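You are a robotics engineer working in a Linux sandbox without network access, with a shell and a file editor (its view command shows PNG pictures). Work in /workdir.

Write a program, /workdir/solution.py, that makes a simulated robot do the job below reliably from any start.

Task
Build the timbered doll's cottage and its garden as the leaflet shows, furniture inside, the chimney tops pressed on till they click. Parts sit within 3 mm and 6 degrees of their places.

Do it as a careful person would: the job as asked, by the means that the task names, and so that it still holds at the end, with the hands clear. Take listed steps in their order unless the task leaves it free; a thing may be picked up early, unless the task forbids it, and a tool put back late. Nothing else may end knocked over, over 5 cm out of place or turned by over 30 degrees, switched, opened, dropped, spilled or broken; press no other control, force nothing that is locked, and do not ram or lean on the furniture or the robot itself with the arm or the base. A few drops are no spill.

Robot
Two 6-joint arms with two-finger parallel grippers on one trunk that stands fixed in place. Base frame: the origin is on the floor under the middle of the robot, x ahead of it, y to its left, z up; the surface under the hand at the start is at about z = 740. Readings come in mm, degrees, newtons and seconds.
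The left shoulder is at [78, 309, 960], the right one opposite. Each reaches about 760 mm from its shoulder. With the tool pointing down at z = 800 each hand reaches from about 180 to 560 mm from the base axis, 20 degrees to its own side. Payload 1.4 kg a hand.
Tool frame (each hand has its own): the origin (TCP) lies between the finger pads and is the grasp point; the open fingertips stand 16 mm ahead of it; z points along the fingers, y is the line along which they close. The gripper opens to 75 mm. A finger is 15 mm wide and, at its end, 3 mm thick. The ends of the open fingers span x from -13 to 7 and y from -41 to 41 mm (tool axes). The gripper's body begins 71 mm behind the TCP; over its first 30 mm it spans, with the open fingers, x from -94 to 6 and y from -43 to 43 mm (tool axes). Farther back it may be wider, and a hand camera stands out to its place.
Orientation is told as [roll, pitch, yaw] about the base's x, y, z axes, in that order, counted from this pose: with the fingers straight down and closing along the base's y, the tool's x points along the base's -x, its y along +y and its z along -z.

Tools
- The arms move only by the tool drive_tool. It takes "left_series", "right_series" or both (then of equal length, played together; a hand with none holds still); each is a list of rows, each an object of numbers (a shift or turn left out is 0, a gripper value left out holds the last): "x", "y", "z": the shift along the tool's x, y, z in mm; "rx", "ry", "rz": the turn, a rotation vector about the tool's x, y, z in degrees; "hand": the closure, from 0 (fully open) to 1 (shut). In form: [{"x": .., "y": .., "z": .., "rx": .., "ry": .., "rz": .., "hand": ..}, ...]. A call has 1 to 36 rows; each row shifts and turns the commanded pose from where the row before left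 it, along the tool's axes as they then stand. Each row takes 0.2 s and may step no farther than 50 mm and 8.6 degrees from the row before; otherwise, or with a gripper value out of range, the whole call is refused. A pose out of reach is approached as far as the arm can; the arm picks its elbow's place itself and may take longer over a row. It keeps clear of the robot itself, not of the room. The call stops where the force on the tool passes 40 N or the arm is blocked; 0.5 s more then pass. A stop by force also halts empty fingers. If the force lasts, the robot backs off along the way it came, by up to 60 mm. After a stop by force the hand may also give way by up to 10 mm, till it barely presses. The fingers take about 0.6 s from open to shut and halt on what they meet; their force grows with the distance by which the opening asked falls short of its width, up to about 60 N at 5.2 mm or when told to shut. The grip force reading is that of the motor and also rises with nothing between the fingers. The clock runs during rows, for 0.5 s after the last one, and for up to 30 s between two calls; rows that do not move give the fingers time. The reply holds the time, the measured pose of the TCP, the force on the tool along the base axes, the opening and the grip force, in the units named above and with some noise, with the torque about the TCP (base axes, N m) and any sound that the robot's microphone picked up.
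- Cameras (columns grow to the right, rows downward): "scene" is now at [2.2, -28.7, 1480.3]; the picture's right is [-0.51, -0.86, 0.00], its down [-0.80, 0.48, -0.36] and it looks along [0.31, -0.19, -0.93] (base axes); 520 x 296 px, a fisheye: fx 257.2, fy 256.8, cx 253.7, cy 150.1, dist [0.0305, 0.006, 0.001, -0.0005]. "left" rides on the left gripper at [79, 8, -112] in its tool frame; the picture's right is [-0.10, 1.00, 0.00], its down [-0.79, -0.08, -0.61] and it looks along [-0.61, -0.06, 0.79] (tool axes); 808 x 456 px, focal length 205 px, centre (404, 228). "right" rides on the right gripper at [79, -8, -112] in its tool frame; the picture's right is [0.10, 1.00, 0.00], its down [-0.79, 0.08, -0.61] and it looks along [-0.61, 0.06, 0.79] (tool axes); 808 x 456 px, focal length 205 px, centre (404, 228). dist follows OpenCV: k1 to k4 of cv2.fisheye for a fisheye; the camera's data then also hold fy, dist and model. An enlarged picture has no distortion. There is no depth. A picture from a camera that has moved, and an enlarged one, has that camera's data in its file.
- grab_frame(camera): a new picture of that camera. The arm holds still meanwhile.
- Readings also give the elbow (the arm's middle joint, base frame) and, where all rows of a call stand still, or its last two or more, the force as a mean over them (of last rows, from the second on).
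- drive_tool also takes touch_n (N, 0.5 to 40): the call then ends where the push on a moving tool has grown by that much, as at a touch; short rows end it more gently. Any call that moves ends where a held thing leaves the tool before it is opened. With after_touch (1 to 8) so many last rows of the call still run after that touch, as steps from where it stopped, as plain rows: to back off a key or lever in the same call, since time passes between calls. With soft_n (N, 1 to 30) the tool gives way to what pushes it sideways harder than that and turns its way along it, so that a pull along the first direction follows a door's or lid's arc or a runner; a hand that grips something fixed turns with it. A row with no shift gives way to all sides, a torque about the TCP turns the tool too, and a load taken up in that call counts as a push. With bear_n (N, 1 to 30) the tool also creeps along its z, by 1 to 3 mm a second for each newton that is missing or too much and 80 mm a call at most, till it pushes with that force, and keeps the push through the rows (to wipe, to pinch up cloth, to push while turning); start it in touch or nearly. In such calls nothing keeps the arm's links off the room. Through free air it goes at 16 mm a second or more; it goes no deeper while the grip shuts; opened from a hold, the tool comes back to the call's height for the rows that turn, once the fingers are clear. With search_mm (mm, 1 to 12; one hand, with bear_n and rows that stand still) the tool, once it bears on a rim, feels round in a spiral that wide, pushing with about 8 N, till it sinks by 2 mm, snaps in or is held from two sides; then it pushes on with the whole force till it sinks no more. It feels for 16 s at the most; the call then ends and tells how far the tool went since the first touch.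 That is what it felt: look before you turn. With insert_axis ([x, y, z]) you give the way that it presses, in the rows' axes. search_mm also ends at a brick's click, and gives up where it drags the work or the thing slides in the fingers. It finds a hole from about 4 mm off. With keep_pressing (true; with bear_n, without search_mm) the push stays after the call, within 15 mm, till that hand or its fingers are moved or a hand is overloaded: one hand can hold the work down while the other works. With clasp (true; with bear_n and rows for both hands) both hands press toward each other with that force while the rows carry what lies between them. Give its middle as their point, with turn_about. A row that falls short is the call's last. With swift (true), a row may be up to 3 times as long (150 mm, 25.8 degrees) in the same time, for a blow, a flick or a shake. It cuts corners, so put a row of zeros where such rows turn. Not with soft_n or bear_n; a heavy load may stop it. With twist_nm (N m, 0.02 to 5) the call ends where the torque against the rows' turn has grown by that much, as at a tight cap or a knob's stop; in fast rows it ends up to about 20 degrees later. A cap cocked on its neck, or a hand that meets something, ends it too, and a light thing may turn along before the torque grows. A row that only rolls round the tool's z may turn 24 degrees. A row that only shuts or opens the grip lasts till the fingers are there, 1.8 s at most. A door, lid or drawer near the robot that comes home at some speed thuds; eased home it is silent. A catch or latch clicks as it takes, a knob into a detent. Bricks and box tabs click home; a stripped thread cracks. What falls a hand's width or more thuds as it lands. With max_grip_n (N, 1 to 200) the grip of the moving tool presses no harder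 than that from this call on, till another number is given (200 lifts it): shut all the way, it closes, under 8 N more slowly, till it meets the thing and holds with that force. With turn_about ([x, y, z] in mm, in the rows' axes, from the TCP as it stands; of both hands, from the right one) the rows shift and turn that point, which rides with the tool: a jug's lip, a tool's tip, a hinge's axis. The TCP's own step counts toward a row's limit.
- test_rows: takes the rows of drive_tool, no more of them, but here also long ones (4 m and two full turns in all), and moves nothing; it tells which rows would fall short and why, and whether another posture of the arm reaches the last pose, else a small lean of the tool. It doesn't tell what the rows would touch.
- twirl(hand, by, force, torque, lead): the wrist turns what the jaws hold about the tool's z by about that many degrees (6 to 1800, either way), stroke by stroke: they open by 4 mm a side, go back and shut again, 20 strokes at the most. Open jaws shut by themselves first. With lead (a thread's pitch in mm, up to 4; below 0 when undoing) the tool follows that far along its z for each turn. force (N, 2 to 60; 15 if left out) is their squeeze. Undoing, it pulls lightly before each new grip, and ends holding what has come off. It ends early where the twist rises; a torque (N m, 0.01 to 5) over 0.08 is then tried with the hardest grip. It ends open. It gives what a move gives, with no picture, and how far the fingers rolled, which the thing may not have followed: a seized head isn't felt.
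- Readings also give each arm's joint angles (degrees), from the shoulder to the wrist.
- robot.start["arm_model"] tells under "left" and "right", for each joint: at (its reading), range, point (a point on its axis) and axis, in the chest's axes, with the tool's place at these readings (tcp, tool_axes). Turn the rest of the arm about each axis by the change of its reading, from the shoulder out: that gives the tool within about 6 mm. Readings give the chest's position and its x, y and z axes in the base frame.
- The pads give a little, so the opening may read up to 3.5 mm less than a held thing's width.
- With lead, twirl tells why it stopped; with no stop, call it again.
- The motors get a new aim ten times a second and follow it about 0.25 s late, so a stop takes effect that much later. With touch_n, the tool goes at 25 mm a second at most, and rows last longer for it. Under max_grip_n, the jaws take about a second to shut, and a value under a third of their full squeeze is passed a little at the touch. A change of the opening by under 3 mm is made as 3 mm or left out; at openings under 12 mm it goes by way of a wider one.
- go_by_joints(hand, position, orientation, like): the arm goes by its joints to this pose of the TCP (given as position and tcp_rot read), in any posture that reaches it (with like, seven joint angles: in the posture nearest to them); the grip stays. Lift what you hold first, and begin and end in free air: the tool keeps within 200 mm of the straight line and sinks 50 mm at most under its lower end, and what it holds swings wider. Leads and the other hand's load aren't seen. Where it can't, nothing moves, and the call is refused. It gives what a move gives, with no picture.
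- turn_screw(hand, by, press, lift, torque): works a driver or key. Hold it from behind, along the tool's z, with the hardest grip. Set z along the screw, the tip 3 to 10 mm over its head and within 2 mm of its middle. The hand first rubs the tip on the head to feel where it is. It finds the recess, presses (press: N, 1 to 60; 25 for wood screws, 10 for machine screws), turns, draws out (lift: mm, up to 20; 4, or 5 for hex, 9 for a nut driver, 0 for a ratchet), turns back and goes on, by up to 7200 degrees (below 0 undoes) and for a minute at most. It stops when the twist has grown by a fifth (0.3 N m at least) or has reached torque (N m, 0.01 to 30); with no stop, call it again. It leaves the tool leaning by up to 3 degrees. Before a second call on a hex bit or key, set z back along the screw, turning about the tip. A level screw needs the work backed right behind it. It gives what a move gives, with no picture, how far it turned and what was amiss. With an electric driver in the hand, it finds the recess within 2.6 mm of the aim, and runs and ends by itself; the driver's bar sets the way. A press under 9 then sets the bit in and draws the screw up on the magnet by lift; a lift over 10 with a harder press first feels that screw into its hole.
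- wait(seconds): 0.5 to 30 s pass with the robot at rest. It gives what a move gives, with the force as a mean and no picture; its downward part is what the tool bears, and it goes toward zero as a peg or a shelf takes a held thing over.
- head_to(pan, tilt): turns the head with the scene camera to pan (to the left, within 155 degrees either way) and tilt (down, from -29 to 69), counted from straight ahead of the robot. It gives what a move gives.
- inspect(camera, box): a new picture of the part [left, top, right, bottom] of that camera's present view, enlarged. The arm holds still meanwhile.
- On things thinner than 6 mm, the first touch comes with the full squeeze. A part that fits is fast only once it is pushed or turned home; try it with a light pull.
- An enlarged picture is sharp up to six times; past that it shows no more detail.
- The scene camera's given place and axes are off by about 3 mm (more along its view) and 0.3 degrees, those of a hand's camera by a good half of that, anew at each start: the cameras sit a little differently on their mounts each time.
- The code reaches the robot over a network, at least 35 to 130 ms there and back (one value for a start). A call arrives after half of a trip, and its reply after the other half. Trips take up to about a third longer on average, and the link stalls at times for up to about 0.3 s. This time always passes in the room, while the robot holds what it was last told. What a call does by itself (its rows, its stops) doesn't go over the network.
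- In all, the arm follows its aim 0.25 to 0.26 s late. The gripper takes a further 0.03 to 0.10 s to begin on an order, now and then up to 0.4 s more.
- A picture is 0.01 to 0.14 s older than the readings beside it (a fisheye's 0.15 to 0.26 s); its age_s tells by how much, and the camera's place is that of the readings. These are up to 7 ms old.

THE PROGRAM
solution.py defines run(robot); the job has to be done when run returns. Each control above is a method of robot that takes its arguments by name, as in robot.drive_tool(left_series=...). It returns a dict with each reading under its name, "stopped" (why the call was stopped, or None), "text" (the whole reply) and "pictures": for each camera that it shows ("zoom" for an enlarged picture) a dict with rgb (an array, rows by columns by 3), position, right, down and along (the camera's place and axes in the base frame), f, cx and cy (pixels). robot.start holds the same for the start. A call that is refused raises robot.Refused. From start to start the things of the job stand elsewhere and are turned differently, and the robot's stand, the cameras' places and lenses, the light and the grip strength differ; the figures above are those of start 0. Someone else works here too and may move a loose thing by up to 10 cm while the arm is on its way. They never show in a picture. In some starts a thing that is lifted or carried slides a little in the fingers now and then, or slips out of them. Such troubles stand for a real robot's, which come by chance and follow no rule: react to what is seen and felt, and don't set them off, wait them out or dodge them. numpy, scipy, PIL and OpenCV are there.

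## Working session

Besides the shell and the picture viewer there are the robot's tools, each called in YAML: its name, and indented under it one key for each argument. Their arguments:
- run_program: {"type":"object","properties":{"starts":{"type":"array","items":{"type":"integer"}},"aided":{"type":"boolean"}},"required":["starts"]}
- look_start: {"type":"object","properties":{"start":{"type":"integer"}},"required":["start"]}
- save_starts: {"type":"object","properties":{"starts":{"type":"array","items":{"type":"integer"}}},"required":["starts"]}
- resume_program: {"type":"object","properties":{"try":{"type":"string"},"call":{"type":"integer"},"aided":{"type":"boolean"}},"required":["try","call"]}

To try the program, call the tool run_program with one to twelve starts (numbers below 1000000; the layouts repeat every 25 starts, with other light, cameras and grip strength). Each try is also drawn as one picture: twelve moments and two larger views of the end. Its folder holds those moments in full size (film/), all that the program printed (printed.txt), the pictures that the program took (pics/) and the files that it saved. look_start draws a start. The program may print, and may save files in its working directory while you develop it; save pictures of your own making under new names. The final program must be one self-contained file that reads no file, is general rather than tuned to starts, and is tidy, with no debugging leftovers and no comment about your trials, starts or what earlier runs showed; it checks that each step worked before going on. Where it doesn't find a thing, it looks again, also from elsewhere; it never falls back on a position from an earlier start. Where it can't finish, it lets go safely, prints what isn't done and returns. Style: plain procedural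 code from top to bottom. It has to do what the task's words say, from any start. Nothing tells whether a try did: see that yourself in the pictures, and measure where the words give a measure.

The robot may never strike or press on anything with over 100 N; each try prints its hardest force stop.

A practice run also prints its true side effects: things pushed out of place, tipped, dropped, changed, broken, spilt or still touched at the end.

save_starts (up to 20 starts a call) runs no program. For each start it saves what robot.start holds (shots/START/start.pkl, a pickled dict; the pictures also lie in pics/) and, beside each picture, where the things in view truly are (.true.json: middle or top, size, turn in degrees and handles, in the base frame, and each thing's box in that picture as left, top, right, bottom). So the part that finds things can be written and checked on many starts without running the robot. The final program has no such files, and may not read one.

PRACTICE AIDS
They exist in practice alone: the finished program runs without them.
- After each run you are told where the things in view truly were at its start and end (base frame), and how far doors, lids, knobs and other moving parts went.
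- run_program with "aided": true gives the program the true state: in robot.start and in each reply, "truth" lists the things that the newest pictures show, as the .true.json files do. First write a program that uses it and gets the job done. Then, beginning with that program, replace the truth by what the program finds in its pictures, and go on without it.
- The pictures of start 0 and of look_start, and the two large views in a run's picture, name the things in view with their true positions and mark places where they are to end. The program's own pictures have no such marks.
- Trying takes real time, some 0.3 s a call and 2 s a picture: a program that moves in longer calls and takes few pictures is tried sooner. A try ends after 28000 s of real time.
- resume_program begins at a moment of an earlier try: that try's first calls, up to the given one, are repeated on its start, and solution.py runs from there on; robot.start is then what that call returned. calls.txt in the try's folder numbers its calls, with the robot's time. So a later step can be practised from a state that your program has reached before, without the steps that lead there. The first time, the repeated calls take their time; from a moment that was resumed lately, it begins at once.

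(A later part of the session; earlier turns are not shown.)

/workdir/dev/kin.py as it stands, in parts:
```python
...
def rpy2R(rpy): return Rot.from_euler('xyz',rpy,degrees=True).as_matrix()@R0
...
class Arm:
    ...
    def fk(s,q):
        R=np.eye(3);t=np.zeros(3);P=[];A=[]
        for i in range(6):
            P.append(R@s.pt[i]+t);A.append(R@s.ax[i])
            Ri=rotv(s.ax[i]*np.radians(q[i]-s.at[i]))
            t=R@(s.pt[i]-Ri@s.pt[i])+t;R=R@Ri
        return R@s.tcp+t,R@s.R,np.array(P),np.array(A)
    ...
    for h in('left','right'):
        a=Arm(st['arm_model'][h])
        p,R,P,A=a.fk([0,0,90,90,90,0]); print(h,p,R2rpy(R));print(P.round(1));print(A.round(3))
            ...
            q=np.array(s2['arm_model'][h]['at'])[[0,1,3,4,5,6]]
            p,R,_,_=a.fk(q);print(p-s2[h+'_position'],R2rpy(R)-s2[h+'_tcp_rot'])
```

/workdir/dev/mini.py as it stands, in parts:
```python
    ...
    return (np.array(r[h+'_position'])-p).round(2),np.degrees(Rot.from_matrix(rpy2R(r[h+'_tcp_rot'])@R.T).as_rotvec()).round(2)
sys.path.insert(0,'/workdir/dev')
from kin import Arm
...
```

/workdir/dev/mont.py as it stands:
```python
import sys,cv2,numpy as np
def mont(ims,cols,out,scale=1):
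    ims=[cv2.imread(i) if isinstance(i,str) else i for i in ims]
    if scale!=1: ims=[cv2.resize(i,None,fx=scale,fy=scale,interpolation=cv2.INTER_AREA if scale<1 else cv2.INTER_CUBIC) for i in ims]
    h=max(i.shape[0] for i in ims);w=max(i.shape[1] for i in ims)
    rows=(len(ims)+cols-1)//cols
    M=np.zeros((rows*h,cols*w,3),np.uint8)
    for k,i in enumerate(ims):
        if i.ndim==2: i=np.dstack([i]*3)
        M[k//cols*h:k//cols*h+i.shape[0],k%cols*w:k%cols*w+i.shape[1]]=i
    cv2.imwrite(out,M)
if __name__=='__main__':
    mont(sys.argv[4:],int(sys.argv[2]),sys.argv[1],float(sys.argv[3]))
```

View /workdir/v/a.png

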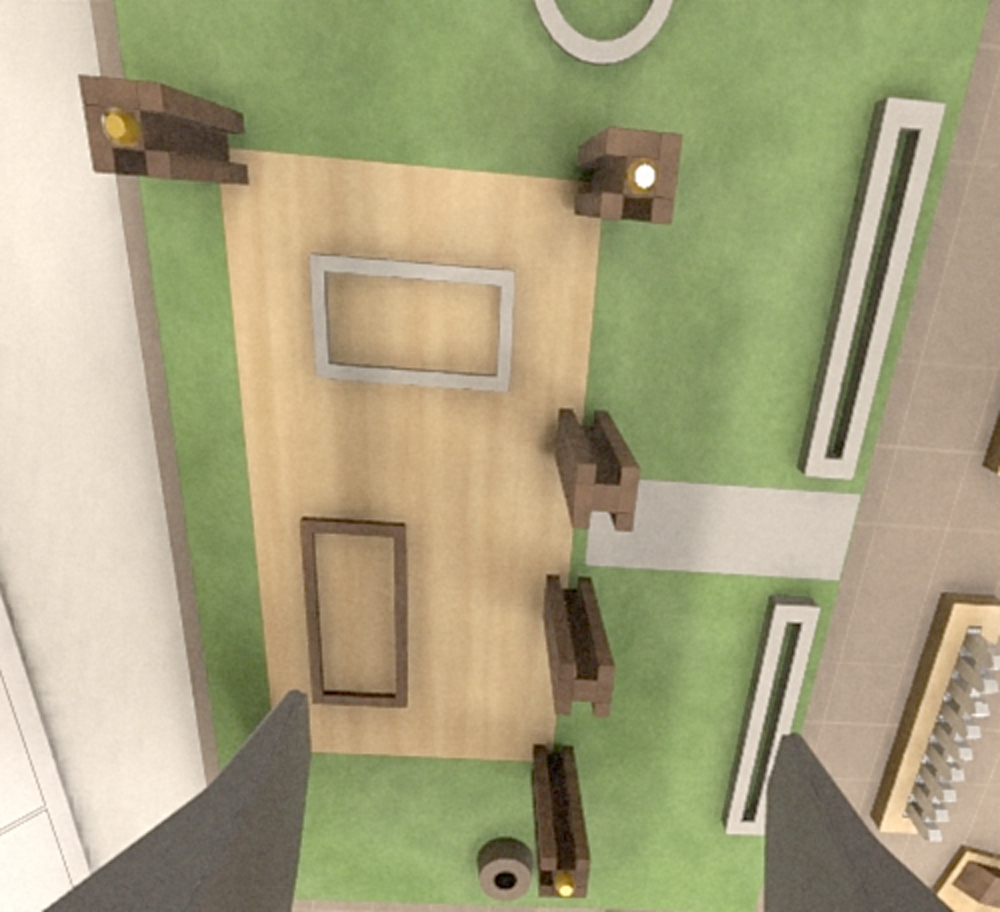

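View /workdir/v/b.png

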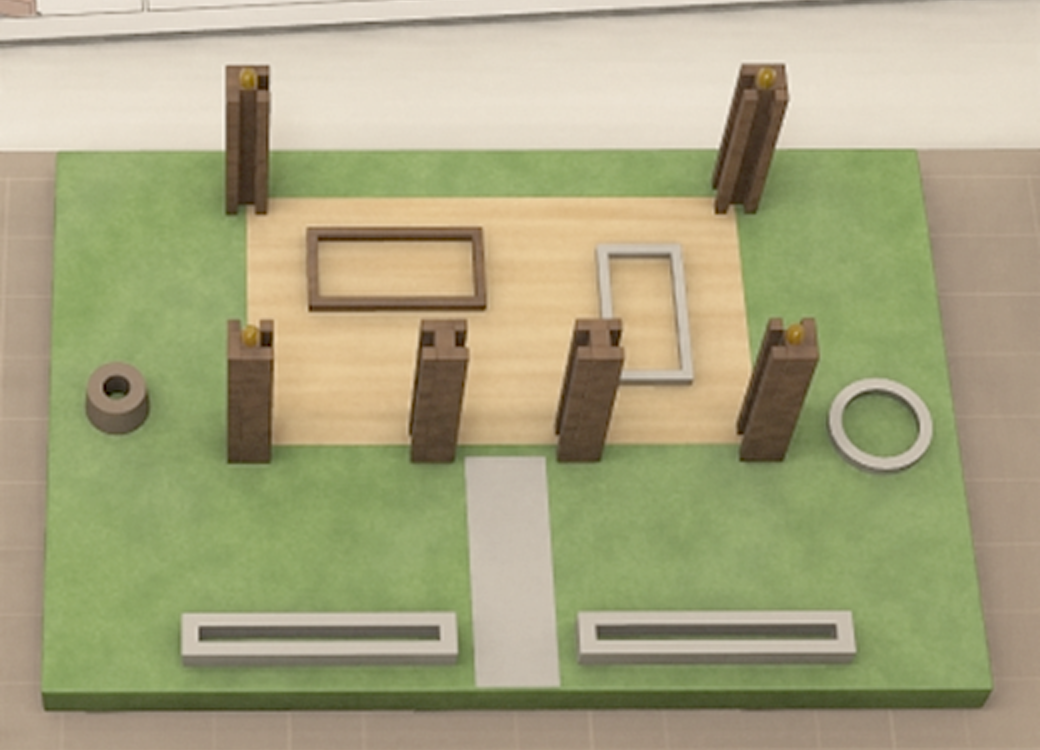

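```bash
cd /workdir; cat > /tmp/m.py <<'E'
import pickle,numpy as np
P=pickle.load(open('runs/008_start5/pics.pkl','rb'))
c=P[3]['pic']
def ray(u,v):
    u=(u+.5)/2-.5;v=(v+150+.5)/2-.5
    return c['along']+c['right']*(u-c['cx'])/c['f']+c['down']*(v-c['cy'])/c['f']
def bp(u,v,z):
    d=ray(u,v);return c['position']+d*(z-c['position'][2])/d[2]
def h(p,u,v):
    d=ray(u,v);t=((p[:2]-c['position'][:2])@d[:2])/(d[:2]@d[:2]);return (c['position']+t*d)[2]
b=bp(44,710,749);print('base bottom',b,h(b,42,692))
Z=759
for n,uv in dict(TL=(57,152),TR=(917,150),BR=(991,688),BL=(42,692),fTL=(247,197),fTR=(737,197),fB=(300,444),pathTL=(465,457),pathTR=(545,457),pathBL=(475,686),pathBR=(560,686),p1l=(228,462),p1r=(271,462),p2l=(411,462),p2r=(456,462),p3l=(557,461),p3r=(602,461),p4l=(740,461),p4r=(784,461),b1l=(226,214),b2r=(757,213),f1l=(183,665),f1r=(458,664),f2l=(580,663),f2r=(856,662),stl=(309,310),str=(486,309),fpr=(692,384)).items(): print(n,bp(*uv,Z).round(1))
print('post',h(bp(228,462,Z),228,360),'fence',h(bp(183,665,Z),181,654),'st',h(bp(309,310,Z),309,305))
for n,uv in dict(stTL=(307,228,762),stTR=(483,228,762),fpTL=(597,245,762),fpTR=(682,245,762),ring=(880,422,763),ringl=(829,422,763),ringi=(842,422,763),tree=(117,385,771),treel=(86,385,771),treei=(104,385,771),f1TL=(181,613,767),s1=(198,626,767),s2=(440,641,767)).items(): print(n,bp(*uv).round(1))
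E
python3 /tmp/m.py
```

```text
base bottom [334.157319    49.95109771 749.        ] 760.9293870498149
TL [504.4  50.6 759. ]
TR [ 504.4 -199.   759. ]
BR [ 335.5 -198.9  759. ]
BL [335.   49.9 759. ]
fTL [488.8  -4.4 759. ]
fTR [ 488.4 -145.4  759. ]
fB [408.4 -18.6 759. ]
pathTL [404.2 -63.7 759. ]
pathTR [404.2 -85.6 759. ]
pathBL [336.4 -63.6 759. ]
pathBR [336.4 -85.9 759. ]
p1l [402.8   1.1 759. ]
p1r [402.8 -10.6 759. ]
p2l [402.7 -48.9 759. ]
p2r [402.7 -61.2 759. ]
p3l [402.9 -88.8 759. ]
p3r [ 402.9 -101.1  759. ]
p4l [ 402.8 -138.8  759. ]
p4r [ 402.8 -150.9  759. ]
b1l [483.    1.6 759. ]
b2r [ 482.9 -150.6  759. ]
f1l [342.6  13.  759. ]
f1r [342.7 -59.4 759. ]
f2l [342.9 -91.5 759. ]
f2r [ 343.  -164.3  759. ]
stl [451.  -21.7 759. ]
str [451.2 -71.5 759. ]
fpr [ 426.9 -127.6  759. ]
post 815.5287195444316 fence 766.1286344424885 st 761.7591092911207
stTL [476.3 -21.5 762. ]
stTR [476.2 -71.6 762. ]
fpTL [ 470.4 -103.7  762. ]
fpTR [ 470.4 -127.8  762. ]
ring [ 412.6 -177.5  763. ]
ringl [ 412.7 -163.5  763. ]
ringi [ 412.7 -167.1  763. ]
tree [420.3  31.4 771. ]
treel [420.3  39.8 771. ]
treei [420.3  34.9 771. ]
f1TL [353.9  13.5 767. ]
s1 [350.2   9.  767. ]
s2 [345.7 -54.3 767. ]
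```

```bash
cd /workdir
mkdir -p src; cat > src/a_geom.py <<'E'
import cv2
import numpy as np
from scipy.spatial import ConvexHull
from scipy.spatial.transform import Rotation

# ---------------------------------------------------------------------------
# Poses: 4 x 4 matrices, millimetres; angles in degrees unless named otherwise
# ---------------------------------------------------------------------------

DOWN = np.diag([-1.0, 1.0, -1.0])
X, Y, Z = np.eye(3)


def unit(v):
    v = np.asarray(v, float)
    return v / (np.linalg.norm(v, axis=-1, keepdims=True) + 1e-12)


def rodrigues(radians):
    return cv2.Rodrigues(np.array(radians, float))[0]


def turn(axis, degrees):
    return rodrigues(unit(axis) * np.radians(degrees))


def rotvec(R):
    return Rotation.from_matrix(R).as_rotvec()


def pose(p=(0, 0, 0), R=None):
    T = np.eye(4)
    T[:3, 3] = p
    if R is not None:
        T[:3, :3] = R
    return T


def flat_pose(x, y, z=0.0, yaw=0.0):
    return pose((x, y, z), turn(Z, yaw))


def inverse(T):
    return pose(-T[:3, :3].T @ T[:3, 3], T[:3, :3].T)


def apply(T, points):
    return np.asarray(points, float) @ T[:3, :3].T + T[:3, 3]


def shifted(T, shift):
    return pose(T[:3, 3] + shift, T[:3, :3])


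def turned(T, R, about):
    return pose(about + R @ (T[:3, 3] - about), R @ T[:3, :3])


def nudged(T, twist):
    """T moved by a twist: a shift and a turn in radians about its own origin."""
    return pose(T[:3, 3] + twist[:3], rodrigues(twist[3:]) @ T[:3, :3])


def twist_between(A, B):
    """The twist that takes pose A to pose B."""
    return np.r_[B[:3, 3] - A[:3, 3], rotvec(B[:3, :3] @ A[:3, :3].T)]


def gap(A, B):
    """Distance and angle between two poses."""
    d = twist_between(A, B)
    return np.linalg.norm(d[:3]), np.degrees(np.linalg.norm(d[3:]))


def yaw_of(T):
    return np.degrees(np.arctan2(T[1, 0], T[0, 0]))


def angle_between(a, b):
    return np.degrees(np.arccos(np.clip(unit(a) @ unit(b), -1, 1)))


# ---------------------------------------------------------------------------
# Shapes: unions of coloured convex solids
# ---------------------------------------------------------------------------

MAX_PLANES = 26


def solid(points, colour, smooth=False):
    """The convex hull of points, as planes and edges."""
    points = np.asarray(points, float)
    hull = ConvexHull(points)
    planes = []
    for plane in hull.equations:
        if not any(np.abs(plane - known).max() < 1e-4 for known in planes):
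            planes.append(plane)
    edges = []
    for i, neighbours in enumerate(hull.neighbors):
        for j in neighbours[neighbours > i]:
            a, b = hull.equations[i, :3], hull.equations[j, :3]
            if a @ b < 0.9999:
                ends = np.intersect1d(hull.simplices[i], hull.simplices[j])
                edges.append((points[ends[0]], points[ends[1]], a, b, smooth and a @ b > 0.8))
    planes += [planes[0]] * (MAX_PLANES - len(planes))
    return {"points": points[hull.vertices], "planes": np.array(planes), "edges": edges,
            "colour": np.array(colour, float)}


def block(x0, x1, y0, y1, z0, z1, colour):
    return solid([(x, y, z) for x in (x0, x1) for y in (y0, y1) for z in (z0, z1)], colour)


def box(x, y, dx, dy, z0, z1, colour):
    return block(x - dx / 2, x + dx / 2, y - dy / 2, y + dy / 2, z0, z1, colour)


def circle(x, y, z, radius, n=20):
    a = np.arange(n) * 2 * np.pi / n
    return np.c_[x + radius * np.cos(a), y + radius * np.sin(a), np.full(n, z)]


def cone(x, y, r0, r1, z0, z1, colour, n=20):
    return solid(np.r_[circle(x, y, z0, r0, n), circle(x, y, z1, r1, n)], colour, True)


def disc(x, y, radius, z0, z1, colour, n=20):
    return cone(x, y, radius, radius, z0, z1, colour, n)


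def ring(x, y, inner, outer, z0, z1, colour, n=16):
    rims = [circle(x, y, z, r, n) for z in (z0, z1) for r in (inner, outer)]
    return [solid([rim[k] for rim in rims for k in (i - 1, i)], colour, True) for i in range(n)]


def frame(x, y, dx, dy, wall, z0, z1, colour):
    """Four walls around a pocket of dx by dy."""
    return ([box(x + s * (dx + wall) / 2, y, wall, dy + 2 * wall, z0, z1, colour) for s in (-1, 1)]
            + [box(x, y + s * (dy + wall) / 2, dx, wall, z0, z1, colour) for s in (-1, 1)])


def shape(solids, spacing=1.5):
    """Packs solids into arrays, with sample points along their edges."""
    samples = []
    for s in solids:
        for a, b, n0, n1, smooth in s["edges"]:
            length = np.linalg.norm(b - a)
            count = max(1, int(length / spacing))
            for k in range(count if length > 0.8 else 0):
                samples.append(np.r_[a + (b - a) * (k + 0.5) / count, (b - a) / length, n0, n1,
                                     smooth, length / count, (k * 0.618 + len(samples) // 97 * 0.37) % 1])
    samples = np.array(samples)
    low = np.array([s["points"].min(0) for s in solids])
    high = np.array([s["points"].max(0) for s in solids])
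    return {"planes": np.array([s["planes"] for s in solids]), "low": low, "high": high,
            "colours": np.array([s["colour"] for s in solids]),
            "points": np.concatenate([s["points"] for s in solids]),
            "at": samples[:, :3], "along": samples[:, 3:6], "sides": samples[:, 6:12].reshape(-1, 2, 3),
            "smooth": samples[:, 12] > 0, "length": samples[:, 13], "lot": samples[:, 14]}
E
cat > src/c_see.py <<'E'
# ---------------------------------------------------------------------------
# Pictures: projecting shapes into them and fitting poses to their edges
# ---------------------------------------------------------------------------

TABLE_COLOUR = np.array([205.0, 198.0, 186.0])


def camera_pose(picture):
    R = np.column_stack([picture["right"], picture["down"], picture["along"]])
    u, _, vt = np.linalg.svd(R)
    return pose(picture["position"], u @ vt)


def make_view(picture, T):
    """A picture without distortion, with the pose of its camera."""
    image = np.asarray(picture["rgb"], np.float32)
    return {"image": cv2.GaussianBlur(image, (0, 0), 0.7), "T": T, "f": float(picture["f"]),
            "centre": np.array([picture["cx"], picture["cy"]], float) - 0.5,
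            "size": np.array(image.shape[1::-1])}


def project(view, points):
    """Pixels and depths of points."""
    local = apply(inverse(view["T"]), points)
    depth = np.maximum(local[..., 2], 1e-3)
    return view["centre"] + view["f"] * local[..., :2] / depth[..., None], local[..., 2]


def rays(view, pixels):
    """Directions through pixels, scaled to unit depth."""
    local = np.c_[(pixels - view["centre"]) / view["f"], np.ones(len(pixels))]
    return local @ view["T"][:3, :3].T


def sample(view, pixels):
    flat = pixels.reshape(-1, 2).astype(np.float32)
    rows = -(-len(flat) // 1000)
    grid = np.resize(flat, (rows, 1000, 2))
    got = cv2.remap(view["image"], grid, None, cv2.INTER_LINEAR, borderMode=cv2.BORDER_REPLICATE)
    return got.reshape(-1, 3)[:len(flat)].reshape(pixels.shape[:-1] + (3,))


def cast(bodies, origin, directions):
    """What rays meet first: depth, shaded colour and the index of the body."""
    n = len(directions)
    depth, which = np.full(n, np.inf), np.full(n, -1)
    colour = np.tile(TABLE_COLOUR, (n, 1))
    for index, (form, T) in enumerate(bodies):
        o = apply(inverse(T), origin)
        d = directions @ T[:3, :3]
        per = (1 / np.where(np.abs(d) < 1e-9, 1e-9, d)).astype(np.float32)
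        a, b = (form["low"].min(0) - o) * per, (form["high"].max(0) - o) * per
        near = np.flatnonzero(np.maximum(np.minimum(a, b).max(1), 0) <= np.maximum(a, b).min(1))
        enter, leave = 0.0, np.inf
        for k in range(3):
            a = (form["low"][:, k] - o[k]).astype(np.float32) * per[near, k, None]
            b = (form["high"][:, k] - o[k]).astype(np.float32) * per[near, k, None]
            enter, leave = np.maximum(enter, np.minimum(a, b)), np.minimum(leave, np.maximum(a, b))
        ray, part = np.nonzero(enter <= leave)
        if not len(ray):
            continue
        ray = near[ray]
        normals = form["planes"][part, :, :3]
        rate = np.einsum("ijk,ik->ij", normals, d[ray])
        rate[np.abs(rate) < 1e-9] = 1e-9
        t = -(form["planes"][..., :3] @ o + form["planes"][..., 3])[part] / rate
        entering = np.where(rate < 0, t, -np.inf)
        face, first = entering.argmax(1), entering.max(1)
        hit = np.flatnonzero((first <= np.where(rate > 0, t, np.inf).min(1)) & (first > 0) & (first < depth[ray]))
        hit = hit[np.argsort(-first[hit])]
        up = normals[hit, face[hit]] @ T[2, :3]
        depth[ray[hit]], which[ray[hit]] = first[hit], index
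        colour[ray[hit]] = form["colours"][part[hit]] * (0.66 + 0.34 * np.clip(up, -0.5, 1))[:, None]
    return depth, colour, which


def visible_edges(view, bodies, wanted, pitch=5.0, most=900):
    """Points on the edges of the wanted bodies that should show, with the colours on both sides."""
    origin = view["T"][:3, 3]
    found = []
    for index in wanted:
        form, T = bodies[index]
        facing = np.einsum("ijk,ik->ij", form["sides"], apply(inverse(T), origin) - form["at"]) > 0
        pixel, depth = project(view, apply(T, form["at"]))
        keep = np.where(form["smooth"], facing[:, 0] != facing[:, 1], facing.any(1))
        keep &= (depth > 20) & (pixel > 4).all(1) & (pixel < view["size"] - 5).all(1)
        keep = np.flatnonzero(keep)
        run = project(view, apply(T, form["at"][keep] + 0.1 * form["along"][keep]))[0] - pixel[keep]
        share = np.linalg.norm(run, axis=1) * 10 * form["length"][keep] / pitch
        share *= min(1, 2 * most / (np.minimum(share, 1).sum() + 1))
        chosen = form["lot"][keep] < share
        keep, run = keep[chosen], unit(run[chosen])
        found.append((np.full(len(keep), index), keep, form["at"][keep], pixel[keep], depth[keep],
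                      np.c_[-run[:, 1], run[:, 0]]))
    body, number, at, pixel, depth, normal = (np.concatenate(column) for column in zip(*found))
    n = len(body)
    met, colour, which = cast(bodies, origin, rays(view, np.r_[pixel, pixel - normal, pixel + normal]))
    before, after = colour[n:2 * n], colour[2 * n:]
    masked = (before[:, 0] < 0) | (after[:, 0] < 0)
    keep = (met[:n] > depth - 0.15) & (np.linalg.norm(after - before, axis=1) > 14) & ~masked
    return {"body": body[keep], "number": number[keep], "at": at[keep], "normal": normal[keep],
            "before": before[keep], "after": after[keep]}


def edge_points(edges, bodies):
    points = np.zeros_like(edges["at"])
    for index in np.unique(edges["body"]):
        mine = edges["body"] == index
        points[mine] = apply(bodies[index][1], edges["at"][mine])
    return points


def edge_response(view, edges, pixel, reach):
    """How much the picture looks like each edge, at whole pixels along its normal."""
    steps = np.arange(-reach - 2, reach + 3)
    profile = sample(view, pixel[:, None] + steps[None, :, None] * edges["normal"][:, None]) / view.get("gain", 1.0)
    step = edges["after"] - edges["before"]
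    size = np.linalg.norm(step, axis=1)[:, None]
    slope = profile[:, 3:-1] - profile[:, 1:-3]
    along = np.einsum("ijk,ik->ij", slope, unit(step))
    agree = np.clip(along / (np.linalg.norm(slope, axis=2) + 1), 0, 1)
    miss = (colour_distance(profile[:, :-4], edges["before"][:, None])
            + colour_distance(profile[:, 4:], edges["after"][:, None]))
    strength = np.clip(along, 0, None) / (0.25 * size + 8)
    return along, agree ** 2 * strength / (1 + strength) * 2 / (1 + miss)


def colour_distance(seen, expected):
    """A squared distance that forgives shade more than hue."""
    ratio = np.log((np.maximum(seen, 0) + 20) / (np.maximum(expected, 0) + 20))
    shade = ratio.mean(-1, keepdims=True)
    return (shade[..., 0] / 0.55) ** 2 + ((ratio - shade) ** 2).sum(-1) / 0.22 ** 2


def edge_matches(view, edges, pixel, reach):
    """For each edge point the three best places along its normal, and their quality."""
    along, quality = edge_response(view, edges, pixel, reach + 1)
    left, middle, right = along[:, :-2], along[:, 1:-1], along[:, 2:]
    quality = np.where((middle >= left) & (middle > right), quality[:, 1:-1], 0)
    offset = np.arange(-reach, reach + 1) + 0.5 * (left - right) / np.minimum(left - 2 * middle + right, -1e-6)
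    best = np.argsort(-quality, axis=1)[:, :3]
    return np.take_along_axis(offset, best, 1), np.take_along_axis(quality, best, 1)


def edge_gradient(view, points, normal):
    """How far an edge point moves along its normal in the picture, per millimetre in space."""
    local = apply(inverse(view["T"]), points)
    g = np.c_[normal, -(normal * local[:, :2]).sum(1) / local[:, 2]] * (view["f"] / local[:, 2:])
    return g @ view["T"][:3, :3].T


def pick_matches(offset, quality, moved, sigma):
    """The residual and weight of the match that best suits the present fit."""
    residual = offset - moved[:, None]
    weight = np.where(quality > 0.12, quality, 0) / (1 + (residual / sigma) ** 2) ** 2
    best = weight.argmax(1)[:, None]
    return np.take_along_axis(residual, best, 1)[:, 0], np.take_along_axis(weight, best, 1)[:, 0]
E
cat > dev/lib.py <<'E'
import glob,pickle,sys,time,os
for _f in sorted(glob.glob('/workdir/src/[a-y]_*.py')): exec(compile(open(_f).read(),_f,'exec'))
np.set_printoptions(precision=2,suppress=True,linewidth=160)
def render(view,bodies,step=1):
    w,h=view['size'];g=np.mgrid[0:h:step,0:w:step];px=np.c_[g[1].ravel(),g[0].ravel()].astype(float)
    out=np.concatenate([cast(bodies,view['T'][:3,3],rays(view,px[i:i+20000]))[1] for i in range(0,len(px),20000)])
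    return out.reshape(g.shape[1:]+(3,))
def bgr(im,gamma=1): return np.ascontiguousarray((255*(np.clip(im,0,255)/255.)**gamma).astype(np.uint8)[...,::-1])
def overlay(view,bodies,wanted=None,scale=2,gamma=.75,crop=None):
    im=cv2.resize(bgr(view['image'],gamma),None,fx=scale,fy=scale,interpolation=cv2.INTER_CUBIC)
    e=visible_edges(view,bodies,range(len(bodies)) if wanted is None else wanted,pitch=2,most=4000)
    if len(e['at']):
        px=project(view,edge_points(e,bodies))[0]
        off,q=edge_matches(view,e,px,3);r,w=pick_matches(off,q,np.zeros(len(px)),1.)
        for p,ww in zip(px,w):
            cv2.circle(im,tuple(int(v) for v in ((p+.5)*scale-.5)*16),12,(255,255,0) if ww>.1 else (255,0,255),-1,cv2.LINE_AA,4)
    if crop is not None:
        c=(project(view,np.array(crop[0],float))[0]*scale).astype(int);r=crop[1]
        im=cv2.getRectSubPix(im,(2*r,2*r),(float(c[0]),float(c[1])))
    return im
from mont import mont
E
cat > dev/fitmodel.py <<'E'
"""joint fit of model parameters, body poses and camera poses (development only)"""
import sys; sys.path.insert(0,'/workdir/dev')
from lib import *
def fit_model(build,P,free,views,schedule=(8,5,3,2,2),fixed=(),cam_sigma=(20,.1),verbose=True,psig=2.):
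    """build(P)-> list of (shape,T); views are moved in place"""
    for reach in schedule:
        B=build(P);dB=[]
        for k in free:
            Q=dict(P);Q[k]+=.002;dB.append(build(Q))
        nv=len(views);n=6*nv+len(free);data=[]
        for i,v in enumerate(views):
            extra=v.get('extra',[])
            e=visible_edges(v,B+extra,range(len(B)),pitch=3,most=2500)
            pts=edge_points(e,B);px=project(v,pts)[0]
            off,q=edge_matches(v,e,px,reach);g=edge_gradient(v,pts,e['normal'])
            J=np.zeros((len(pts),6+len(free)));J[:,:3]=-g;J[:,3:6]=-np.cross(pts-v['T'][:3,3],g)
            for j,Bj in enumerate(dB):
                for b in range(len(B)):
                    if Bj[b][0] is B[b][0] and np.array_equal(Bj[b][1],B[b][1]): continue
                    m=e['body']==b
                    if not m.any(): continue
                    at=Bj[b][0]['at']
                    from scipy.spatial import cKDTree
                    if 'tree' not in Bj[b][0]: Bj[b][0]['tree']=cKDTree(np.c_[at,np.abs(Bj[b][0]['along'])])
                    dd,ii=Bj[b][0]['tree'].query(np.c_[e['at'][m],np.abs(B[b][0]['along'][e['number'][m]])])
                    d=apply(Bj[b][1],at[ii])-pts[m];d[dd>.02]=0
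                    J[m,6+j]=(d*g[m]).sum(1)/.002
            data.append((J,off,q,np.r_[6*i+np.arange(6),6*nv+np.arange(len(free))]))
        x=np.zeros(n)
        for sig in np.geomspace(reach*.8,max(.7,reach*.25),6):
            H=np.diag(np.r_[np.tile([cam_sigma[0]**-2]*3+[cam_sigma[1]**-2]*3,nv),[psig**-2]*len(free)]);b=-H@x
            for i in fixed: H[6*i:6*i+6,6*i:6*i+6]+=np.eye(6)*1e12
            rs=[]
            for J,off,q,idx in data:
                r,w=pick_matches(off,q,J@x[idx],sig);H[np.ix_(idx,idx)]+=J.T@(J*w[:,None]);b[idx]+=J.T@(w*r);rs.append((w>.1).mean())
            x+=np.linalg.solve(H,b)
        for i,v in enumerate(views): v['T']=nudged(v['T'],x[6*i:6*i+6])
        for j,k in enumerate(free): P[k]+=x[6*nv+j]
    sd=np.sqrt(np.diag(np.linalg.inv(H)))[6*nv:]
    if verbose:
        print('inliers',np.round(rs,2));print(', '.join(f'{k}={P[k]:.2f}'+(f'(+-{s:.2f})' if s>.15 else '') for k,s in zip(free,sd)))
    return P
E
cat > /tmp/t1.py <<'E'
import sys; sys.path.insert(0,'/workdir/dev')
from fitmodel import *
PP=pickle.load(open('runs/008_start5/pics.pkl','rb'))
def med(c,u,v): return np.median(c[v-2:v+3,u-2:u+3].reshape(-1,3),0)
c=PP[3]['pic']['rgb']
for n,(u,v) in dict(green=(300,550),floor=(540,260),path=(510,570),post_top=(250,354),post_side=(250,410),ring=(880,385),fence=(300,619),fenceside=(300,659),slot=(300,633),stf=(400,231),mat=(20,400),table=(500,100),sock=(117,403),peg=(250,335),gside=(500,700)).items(): print(n,med(c,u//2,(v+150)//2))
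E
python3 /tmp/t1.py
```

```text
green [ 98. 124.  56.]
floor [211. 166. 102.]
path [174. 159. 138.]
post_top [87. 60. 41.]
post_side [49. 33. 19.]
ring [176. 164. 140.]
fence [177. 164. 142.]
fenceside [69. 65. 52.]
slot [49. 47. 38.]
stf [91. 65. 44.]
mat [137. 114.  90.]
table [221. 207. 182.]
sock [113.  89.  67.]
peg [124.  84.  22.]
gside [37. 44. 18.]
```

```bash
cd /workdir; sed -i 's/TABLE_COLOUR = .*/TABLE_COLOUR = np.array([215.0, 203.0, 180.0])/; s/(0.66 + 0.34 \* np.clip(up, -0.5, 1))/(0.56 + 0.44 * np.clip(up, -0.5, 1))/' src/c_see.py
cat > dev/pmodel.py <<'E'
from fitmodel import *
GRASS=(98,124,56);PINE=(211,166,102);STONE=(176,163,140);OAK=(88,61,42);MAT=(137,114,90);EARTH=(113,89,67);BRASS=(150,105,25);PLASTER=(225,210,180);DARK=(35,30,25)
P0=dict(bx=-28,bl=170,bw=250,bh=12,fx=80,fy=140,pw=22,px0=-112,px1=-44,post=12,gw=5,gd=3.5,ph=58,hx=40,hy=70,dy=20,pegr=2,pegh=4,
 sx=15,sy=28,sdx=20,sdy=44,sw=3,sh=3,ox=0,oy=-41,odx=38,ody=18,rx=-36,ry=-103,ri=11,ro=14,rh=4,tx=-28,ty=106,tri=3.5,tro=8.5,th=12,nx=-100,ny=52,ndx=5,ndy=63,nw=4,nh=8)
_c={}
def cached(f):
    def g(P,*a):
        class D(dict):
            def __getitem__(s,k): used.add(k);return dict.__getitem__(s,k)
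        keys=_c.get((f.__name__,a))
        if keys is not None:
            key=(f.__name__,a,tuple(P[k] for k in keys))
            if key in _c: return _c[key]
        used=set();r=shape(f(D(P),*a),3.);keys=sorted(used);_c[(f.__name__,a)]=keys
        if len(_c)>300:
            for k in [k for k in _c if len(k)==3][:100]: del _c[k]
        _c[(f.__name__,a,tuple(P[k] for k in keys))]=r;return r
    return g
@cached
def m_lawn(P):
    b=P['bh']
    return [box(P['bx'],0,P['bl'],P['bw'],0,b,GRASS),box(0,0,P['fx'],P['fy'],b,b+.2,PINE),block(P['px0'],P['px1'],-P['pw']/2,P['pw']/2,b,b+.2,STONE)]
@cached
def m_posts(P):
    b=P['bh'];out=[];h=P['post']/2;g=P['gw']/2;c=h-P['gd'];top=b+P['ph']
    for sx in(-1,1):
        for sy in(-1,1):
            x,y=sx*P['hx'],sy*P['hy']
            def bl(a0,a1,b0,b1): return block(x+sx*a0,x+sx*a1,y+sy*b0,y+sy*b1,b,top,OAK)
            out+=[bl(-c,h,-c,h),bl(-h,-c,g,h),bl(g,h,-h,-c),bl(-h,-g,-h,-g),disc(x,y,P['pegr'],top,top+P['pegh'],BRASS,12)]
    for sy in(-1,1):
        x,y=-P['hx'],sy*P['dy']
        out+=[block(x-h,x-g,y-h,y+h,b,top,OAK),block(x+g,x+h,y-h,y+h,b,top,OAK),block(x-g,x+g,y-c,y+c,b,top,OAK)]
    return out
@cached
def m_frames(P):
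    b=P['bh']
    out=frame(P['sx'],P['sy'],P['sdx'],P['sdy'],P['sw'],b,b+P['sh'],OAK)+frame(P['ox'],P['oy'],P['odx'],P['ody'],P['sw'],b,b+P['sh'],STONE)
    for s in(-1,1): out+=frame(P['nx'],s*P['ny'],P['ndx'],P['ndy'],P['nw'],b,b+P['nh'],STONE)
    return out
@cached
def m_rings(P):
    b=P['bh']
    return ring(P['rx'],P['ry'],P['ri'],P['ro'],b,b+P['rh'],STONE)+ring(P['tx'],P['ty'],P['tri'],P['tro'],b,b+P['th'],EARTH)
@cached
def m_mat(P): return [block(P['mx0'],P['mx1'],P['my0'],P['my1'],-9,0,MAT)]
P0.update(mx0=-260,mx1=57,my0=-385,my1=400)
def house(P,K): return [(m(P),K) for m in(m_lawn,m_posts,m_frames,m_rings)]
def set_gain(v,B):
    w,h=v['size'];g=np.mgrid[5:h:12,5:w:12];px=np.c_[g[1].ravel(),g[0].ravel()].astype(float)
    d,c,wh=cast(B,v['T'][:3,3],rays(v,px));m=(wh>=0)&(c[:,0]>0)
    if m.sum()>20: v['gain']=np.median(sample(v,px[m])/c[m],0)
E
cat > /tmp/t1.py <<'E'
import sys; sys.path.insert(0,'/workdir/dev')
from pmodel import *
PP=pickle.load(open('runs/008_start5/pics.pkl','rb'))
K=pose((448,-80,749));P=dict(P0)
v=make_view(PP[3]['pic'],shifted(camera_pose(PP[3]['pic']),[0,-5,0]))
t=time.time();B=house(P,K);print(time.time()-t)
t=time.time();e=visible_edges(v,B,range(4));print(time.time()-t,len(e['at']))
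fit_model(lambda P:house(P,K)+[(m_mat(P),K)],P,[],[v],cam_sigma=(3,.005))
print(twist_between(camera_pose(PP[3]['pic']),v['T'])*[1,1,1,57,57,57])
cv2.imwrite('v/a.png',overlay(v,B)[150:900])
E
python3 /tmp/t1.py
```

```text
0.08577728271484375
0.03840970993041992 1502
inliers [0.78]

[-0.1  -0.87 -0.33 -0.25 -0.1  -0.19]
```

View /workdir/v/a.png

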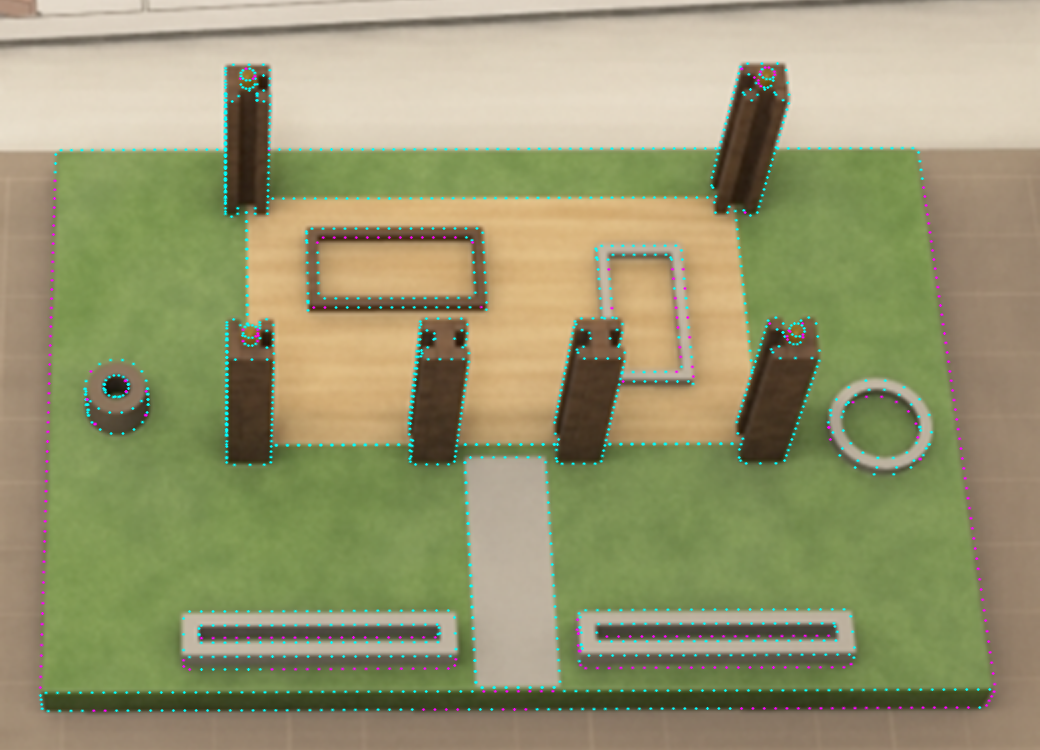

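```bash
cd /workdir; cat >> src/c_see.py <<'E'


def spread(mm, degrees):
    """The covariance of a pose from its standard deviations."""
    return np.diag(np.r_[np.broadcast_to(mm, 3), np.radians(np.broadcast_to(degrees, 3))] ** 2.0)


def best_shift(view, edges, pixel, reach):
    """The shift of all edge points in the picture that most of them agree with."""
    quality = edge_response(view, edges, pixel, reach)[1]
    grid = np.mgrid[-reach:reach + 1, -reach:reach + 1].reshape(2, -1).T
    grid = grid[np.linalg.norm(grid, axis=1) <= reach]
    heading = np.round(np.arctan2(edges["normal"][:, 1], edges["normal"][:, 0]) * 12 / np.pi).astype(int) % 24
    votes = np.zeros(len(grid))
    for h in np.unique(heading):
        mine = heading == h
        at = grid @ unit(edges["normal"][mine].mean(0))
        votes += np.interp(at, np.arange(-reach, reach + 1), quality[mine].sum(0)) / mine.sum() ** 0.25
    return grid[votes.argmax()]


def fit(views, bodies, wanted, T, cov, camera=False, reaches=(5, 3, 2), search=0, begin=None, most=900):
    """Refines the pose T, of the wanted bodies or of the camera, so that their edges meet those seen.

    Returns the pose, its covariance and the share of the edges that were found.
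    """
    prior, information = T, np.linalg.inv(cov)
    bodies, views = list(bodies), list(views)
    T = T if begin is None else begin
    normal_matrix, found = information, 0.0
    for stage, reach in enumerate(([search] if search else []) + list(reaches)):
        if camera:
            views = [dict(view, T=T) for view in views]
        else:
            for index in wanted:
                bodies[index] = (bodies[index][0], T)
        rows = []
        for view in views:
            edges = visible_edges(view, bodies, wanted, 3.0, most)
            if len(edges["at"]) < 6:
                continue
            points = edge_points(edges, bodies)
            pixel = project(view, points)[0]
            g = edge_gradient(view, points, edges["normal"])
            J = np.c_[g, np.cross(points - T[:3, 3], g)] * (-1 if camera else 1)
            if search and stage == 0:
                offset = edges["normal"] @ best_shift(view, edges, pixel, reach)
                rows.append((J, np.tile(offset[:, None], 3), np.full((len(J), 3), 0.2)))
                break
            rows.append((J, *edge_matches(view, edges, pixel, reach)))
        if not rows:
            return prior, cov, 0.0
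        J, offset, quality = (np.concatenate(column) for column in zip(*rows))
        away, twist = twist_between(prior, T), np.zeros(6)
        for sigma in np.geomspace(reach * 0.9, max(0.7, reach * 0.3), 6):
            residual, weight = pick_matches(offset, quality, J @ twist, sigma)
            trust = weight / (1.5 * max(1.0, sigma)) ** 2
            normal_matrix = information + J.T @ (J * trust[:, None])
            twist += np.linalg.solve(normal_matrix, J.T @ (trust * residual) - information @ (away + twist))
        T = nudged(T, twist)
        found = float(np.mean((weight > 0.08) & (np.abs(residual) < 1.2)))
    return T, np.linalg.inv(normal_matrix), found
E
cat > /tmp/t1.py <<'E'
import sys; sys.path.insert(0,'/workdir/dev')
from pmodel import *
PP=pickle.load(open('runs/008_start5/pics.pkl','rb'))
K=pose((448,-80,749));P=dict(P0);B=house(P,K)+[(m_mat(P),K)]
V=[]
for i,p in enumerate(PP):
    if p['tag']!='house': continue
    T0=camera_pose(p['pic']);v=make_view(p['pic'],T0);t=time.time()
    T,C,f=fit([v],B,range(4),T0,spread(8,4),True,(8,5,3,2),search=30);v['T']=T;set_gain(v,B)
    z=make_view(PP[i+1]['pic'],T);z['gain']=v['gain']
    T2,C,f2=fit([z],B,range(4),T,spread(2,1),True,(5,3,2));z['T']=T2;z['i']=i+1
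    print(i,p['cam'],round(f,2),round(f2,2),twist_between(T0,T2)*[1,1,1,57.3,57.3,57.3],twist_between(T,T2)*[1,1,1,57.3,57.3,57.3],v['gain'],round(time.time()-t,2))
    if f2>.5:V.append(z)
free=[k for k in P if k not in('hx','hy','mx0','mx1','my0','my1')]
fit_model(lambda P:house(P,K),P,free,[dict(v,extra=B[4:]) for v in V],(5,3,2))
pickle.dump(P,open('dev/P.pkl','wb'))
E
time python3 /tmp/t1.py
```

```text
7 right 0.81 0.64 [10.85 -2.15  1.45 -2.36  1.95 -0.48] [-0.13  0.14  0.   -0.04 -0.02  0.04] [1.03 1.01 1.07] 0.29
9 right 0.81 0.66 [ 8.42 -4.47 -1.73 -2.64  1.68 -0.7 ] [-0.23  0.14 -0.22 -0.03 -0.03 -0.03] [0.99 0.98 1.04] 0.3
11 right 0.75 0.67 [10.8  -7.93 -4.31 -3.    1.18 -0.76] [ 0.22 -0.36 -0.09  0.04  0.01  0.06] [1.09 1.09 1.14] 0.27
13 right 0.88 0.72 [ 8.07 -1.79  2.84 -2.64  1.78 -0.35] [ 0.19  0.25 -0.15 -0.02 -0.03 -0.03] [1.19 1.17 1.24] 0.27
15 right 0.82 0.66 [11.38 -3.22  3.96 -2.64  1.71 -0.45] [ 0.01  0.25  0.2  -0.08 -0.01 -0.  ] [1.13 1.1  1.17] 0.22
17 right 0.7 0.58 [11.7  -3.23  3.08 -3.    1.8  -0.45] [ 0.45  0.43  0.33 -0.14  0.12 -0.02] [0.96 0.94 0.96] 0.22
19 right 0.79 0.63 [12.32 -4.19  0.54 -2.93  1.8  -0.45] [ 0.27  0.36  0.27 -0.1   0.07  0.  ] [0.97 0.95 0.97] 0.24
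21 right 0.74 0.6 [ 6.79 -3.14 -0.09 -2.44  2.79 -0.25] [ 0.08 -0.06  0.23 -0.04  0.06 -0.02] [1.1  1.08 1.11] 0.27
23 right 0.79 0.69 [11.34 -4.52  1.45 -3.    1.08 -0.59] [ 0.51  0.11 -0.26 -0.02  0.07 -0.02] [1.05 1.03 1.05] 0.28
25 right 0.82 0.7 [ 9.53  0.52 -2.08 -2.48  2.12 -0.08] [-0.4   0.04 -0.17 -0.02 -0.09  0.02] [1.07 1.06 1.09] 0.23
27 right 0.82 0.75 [11.65 -3.29 -5.9  -2.68  1.52 -0.33] [-0.18  0.21 -0.29 -0.06 -0.06 -0.01] [1.04 1.02 1.06] 0.24
29 right 0.77 0.64 [ 7.02  0.28  0.22 -1.98  2.59 -0.61] [ 0.29 -0.07  0.22 -0.04  0.07  0.06] [0.94 0.94 1.03] 0.27
31 right 0.81 0.71 [ 4.73 -0.63  0.23 -1.67  2.82 -0.64] [ 0.09 -0.16  0.2  -0.03  0.04  0.04] [0.92 0.94 1.09] 0.25
33 right 0.85 0.79 [ 8.35 -3.79 -0.18 -2.58  1.6  -0.63] [ 0.14 -0.22 -0.02  0.04  0.03  0.01] [1.   0.98 1.03] 0.23
35 right 0.84 0.64 [ 7.71 -1.69  0.71 -2.61  1.82 -0.35] [ 0.24 -0.04  0.21 -0.01  0.1   0.03] [1.08 1.07 1.13] 0.24
37 left 0.84 0.71 [ 2.04  0.64 -4.8   2.06 -1.24 -0.02] [-0.07  0.03 -0.08  0.02 -0.   -0.05] [1.07 1.1  1.14] 0.26
39 left 0.77 0.69 [ 3.41  2.85 -5.16  2.04 -1.24  0.15] [ 0.28  0.04 -0.14 -0.01 -0.01  0.  ] [0.9  0.92 0.93] 0.24
41 left 0.74 0.66 [ 5.02  0.27  1.54  2.17 -1.02 -0.02] [ 0.2   0.37 -0.1  -0.09  0.05 -0.03] [1.03 1.05 1.07] 0.25
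43 left 0.78 0.69 [ 4.58 -1.41  1.98  1.85 -1.58 -0.26] [-0.08 -0.21 -0.21  0.02 -0.03  0.07] [1.04 1.06 1.07] 0.23
45 left 0.82 0.69 [ 0.53 -0.2  -5.17  2.21 -0.98 -0.03] [ 0.47  0.37  0.   -0.04  0.09 -0.07] [1.04 1.07 1.1 ] 0.26
47 left 0.83 0.72 [ 1.52  1.07 -2.82  2.13 -0.98  0.31] [ 0.1   0.52 -0.41 -0.1  -0.01 -0.06] [1.05 1.07 1.09] 0.24
inliers [0.74 0.84 0.81 0.82 0.71 0.66 0.72 0.75 0.74 0.78 0.83 0.84 0.87 0.89 0.82 0.85 0.82 0.78 0.78 0.84 0.88]
bx=-28.22, bl=169.32, bw=249.42, bh=13.31, fx=80.02, fy=140.04, pw=22.02, px0=-112.11, px1=-43.90, post=11.75, gw=4.96, gd=3.38, ph=57.92, dy=19.98, pegr=2.28, pegh=3.79, sx=15.00, sy=28.00, sdx=20.15, sdy=44.18, sw=2.84, sh=3.90, ox=0.02, oy=-41.00, odx=38.20, ody=18.25, rx=-35.98, ry=-102.99, ri=10.85, ro=14.28, rh=4.11, tx=-28.11, ty=105.85, tri=3.78, tro=8.38, th=11.32, nx=-100.01, ny=52.01, ndx=4.39, ndy=64.33, nw=3.77, nh=8.09
real	0m11.550s
user	0m11.543s
sys	0m0.546s
```

```bash
cd /workdir; cat > /tmp/t2.py <<'E'
import sys; sys.path.insert(0,'/workdir/dev')
from pmodel import *
import lib
PP=pickle.load(open('runs/008_start5/pics.pkl','rb'))
K=pose((448,-80,749));P=pickle.load(open('dev/P.pkl','rb'));B=house(P,K)+[(m_mat(P),K)]
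# edge profile in a zoom picture: table vs dark post
im=PP[18]['pic']['rgb'].astype(float)
print(im[50:53,178:198,1].round())
im=PP[17]['pic']['rgb'].astype(float)
v=make_view(PP[17]['pic'],camera_pose(PP[17]['pic']))
im=PP[3]['pic']['rgb'].astype(float);print(im[122:126,106:120,1].round())
print(im[424:436,200:203,1].T.round())
E
python3 /tmp/t2.py
```

```text
[[218. 218. 210. 207. 210. 208. 208. 202. 204. 209. 211. 214. 200.  95.  49.  58.  67.  65.  62.  67.]
 [220. 216. 211. 209. 212. 208. 207. 201. 204. 210. 210. 213. 213. 112.  48.  56.  64.  62.  61.  64.]
 [218. 212. 215. 216. 217. 210. 208. 207. 211. 210. 213. 215. 221. 152.  63.  31.  38.  38.  38.  40.]]
[[204. 204. 203. 204. 204. 223. 159.  69.  62.  62.  62.  63.  63.  46.]
 [205. 205. 205. 202. 203. 222. 160.  73.  62.  65.  65.  65.  63.  45.]
 [204. 205. 206. 203. 203. 221. 164.  78.  61.  65.  66.  67.  64.  47.]
 [203. 205. 206. 201. 202. 221. 165.  75.  54.  59.  59.  60.  59.  44.]]
[[41. 41. 42. 41. 34. 37. 63. 88. 87. 90. 93. 95.]
 [41. 40. 39. 39. 33. 37. 62. 88. 87. 88. 95. 95.]
 [42. 41. 41. 39. 33. 38. 65. 89. 88. 88. 93. 95.]]
```

```bash
cd /workdir; cat > /tmp/t2.py <<'E'
import sys; sys.path.insert(0,'/workdir/dev')
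from pmodel import *
from kin import Arm,rpy2R
from scipy.optimize import least_squares
PP=pickle.load(open('runs/008_start5/pics.pkl','rb'))
K=pose((448,-80,749));P=dict(P0);P.update(bh=13,sh=4,ndx=4.6,ndy=64.4,nw=3.8,ri=10.8,ro=14.4,tri=3.7,pegr=2.3,sdx=20,sdy=44,gd=3.5)
B=house(P,K)+[(m_mat(P),K)]
D=[];num=[]
for i,p in enumerate(PP):
    if p['tag']!='house': continue
    T0=camera_pose(p['pic']);v=make_view(p['pic'],T0)
    T,C,f=fit([v],B,range(4),T0,spread(8,4),True,(8,5,3,2),search=30);v['T']=T;set_gain(v,B)
    z=make_view(PP[i+1]['pic'],T);z['gain']=v['gain']
    T2,C,f2=fit([z],B,range(4),T,spread(2,1),True,(5,3,2));z['T']=T2
    D.append((p['cam'],p['read'],T0,T2,p['cmd'][p['cam']]))
    o=[]
    for w_ in (v,z):
        w_['T']=T2;e=visible_edges(w_,B,range(3),3,3000);px=project(w_,edge_points(e,B))[0];off,q=edge_matches(w_,e,px,2);r,w=pick_matches(off,q,0*px[:,0],.7)
        a,b=sample(w_,px+2*e['normal']).sum(1),sample(w_,px-2*e['normal']).sum(1);c=(a-b)/(a+b)
        o+=[(w*c*r).sum()/(w*c*c).sum(),np.sqrt((w*r*r).sum()/w.sum()),*np.linalg.lstsq(e['normal']*w[:,None],r*w,rcond=None)[0]]
    num.append(o)
print(np.mean(num,0))
pickle.dump(D,open('dev/D.pkl','wb'))
st=pickle.load(open('shots/5/start.pkl','rb'))
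for h in('right','left'):
    arm=Arm(st['arm_model'][h]);rows=[]
    for hh,rd,T0,T,cmd in D:
        if hh!=h: continue
        q=np.array(rd[h+'_joint angles'])[[0,1,3,4,5,6]];Tt=pose(rd[h+'_position'],rpy2R(rd[h+'_tcp_rot']))
        p,R,Pj,A=arm.fk(q);
        if not rows: print('mount',inverse(Tt)@T0)
        c=T0[:3,3];J=np.vstack([np.cross(A,c-Pj).T,A.T]);d=twist_between(T0,T)
        dq=np.degrees(np.linalg.solve(J,d));print(h,q,dq)
        rows.append(1)
E
python3 /tmp/t2.py
```

```text
[-0.22  0.25 -0.   -0.01 -0.24  0.28  0.    0.01]Traceback (most recent call last):
  File "/tmp/t2.py", line 29, in <module>
    q=np.array(rd[h+'_joint angles'])[[0,1,3,4,5,6]];Tt=pose(rd[h+'_position'],rpy2R(rd[h+'_tcp_rot']))
               ~~^^^^^^^^^^^^^^^^^^^
KeyError: 'right_joint angles'
```

```bash
cd /workdir; python3 - <<'E'
import pickle
PP=pickle.load(open('runs/008_start5/pics.pkl','rb'))
print(PP[7]['read'],PP[8]['read'])
E
```

```text
{'stopped': None, 'text': 'taken', 'taken': ''} {'stopped': None, 'text': '2.28 times; it has an f, cx and cy of its own', '2.28 times; it has an f, cx and cy of its own': ''}
```

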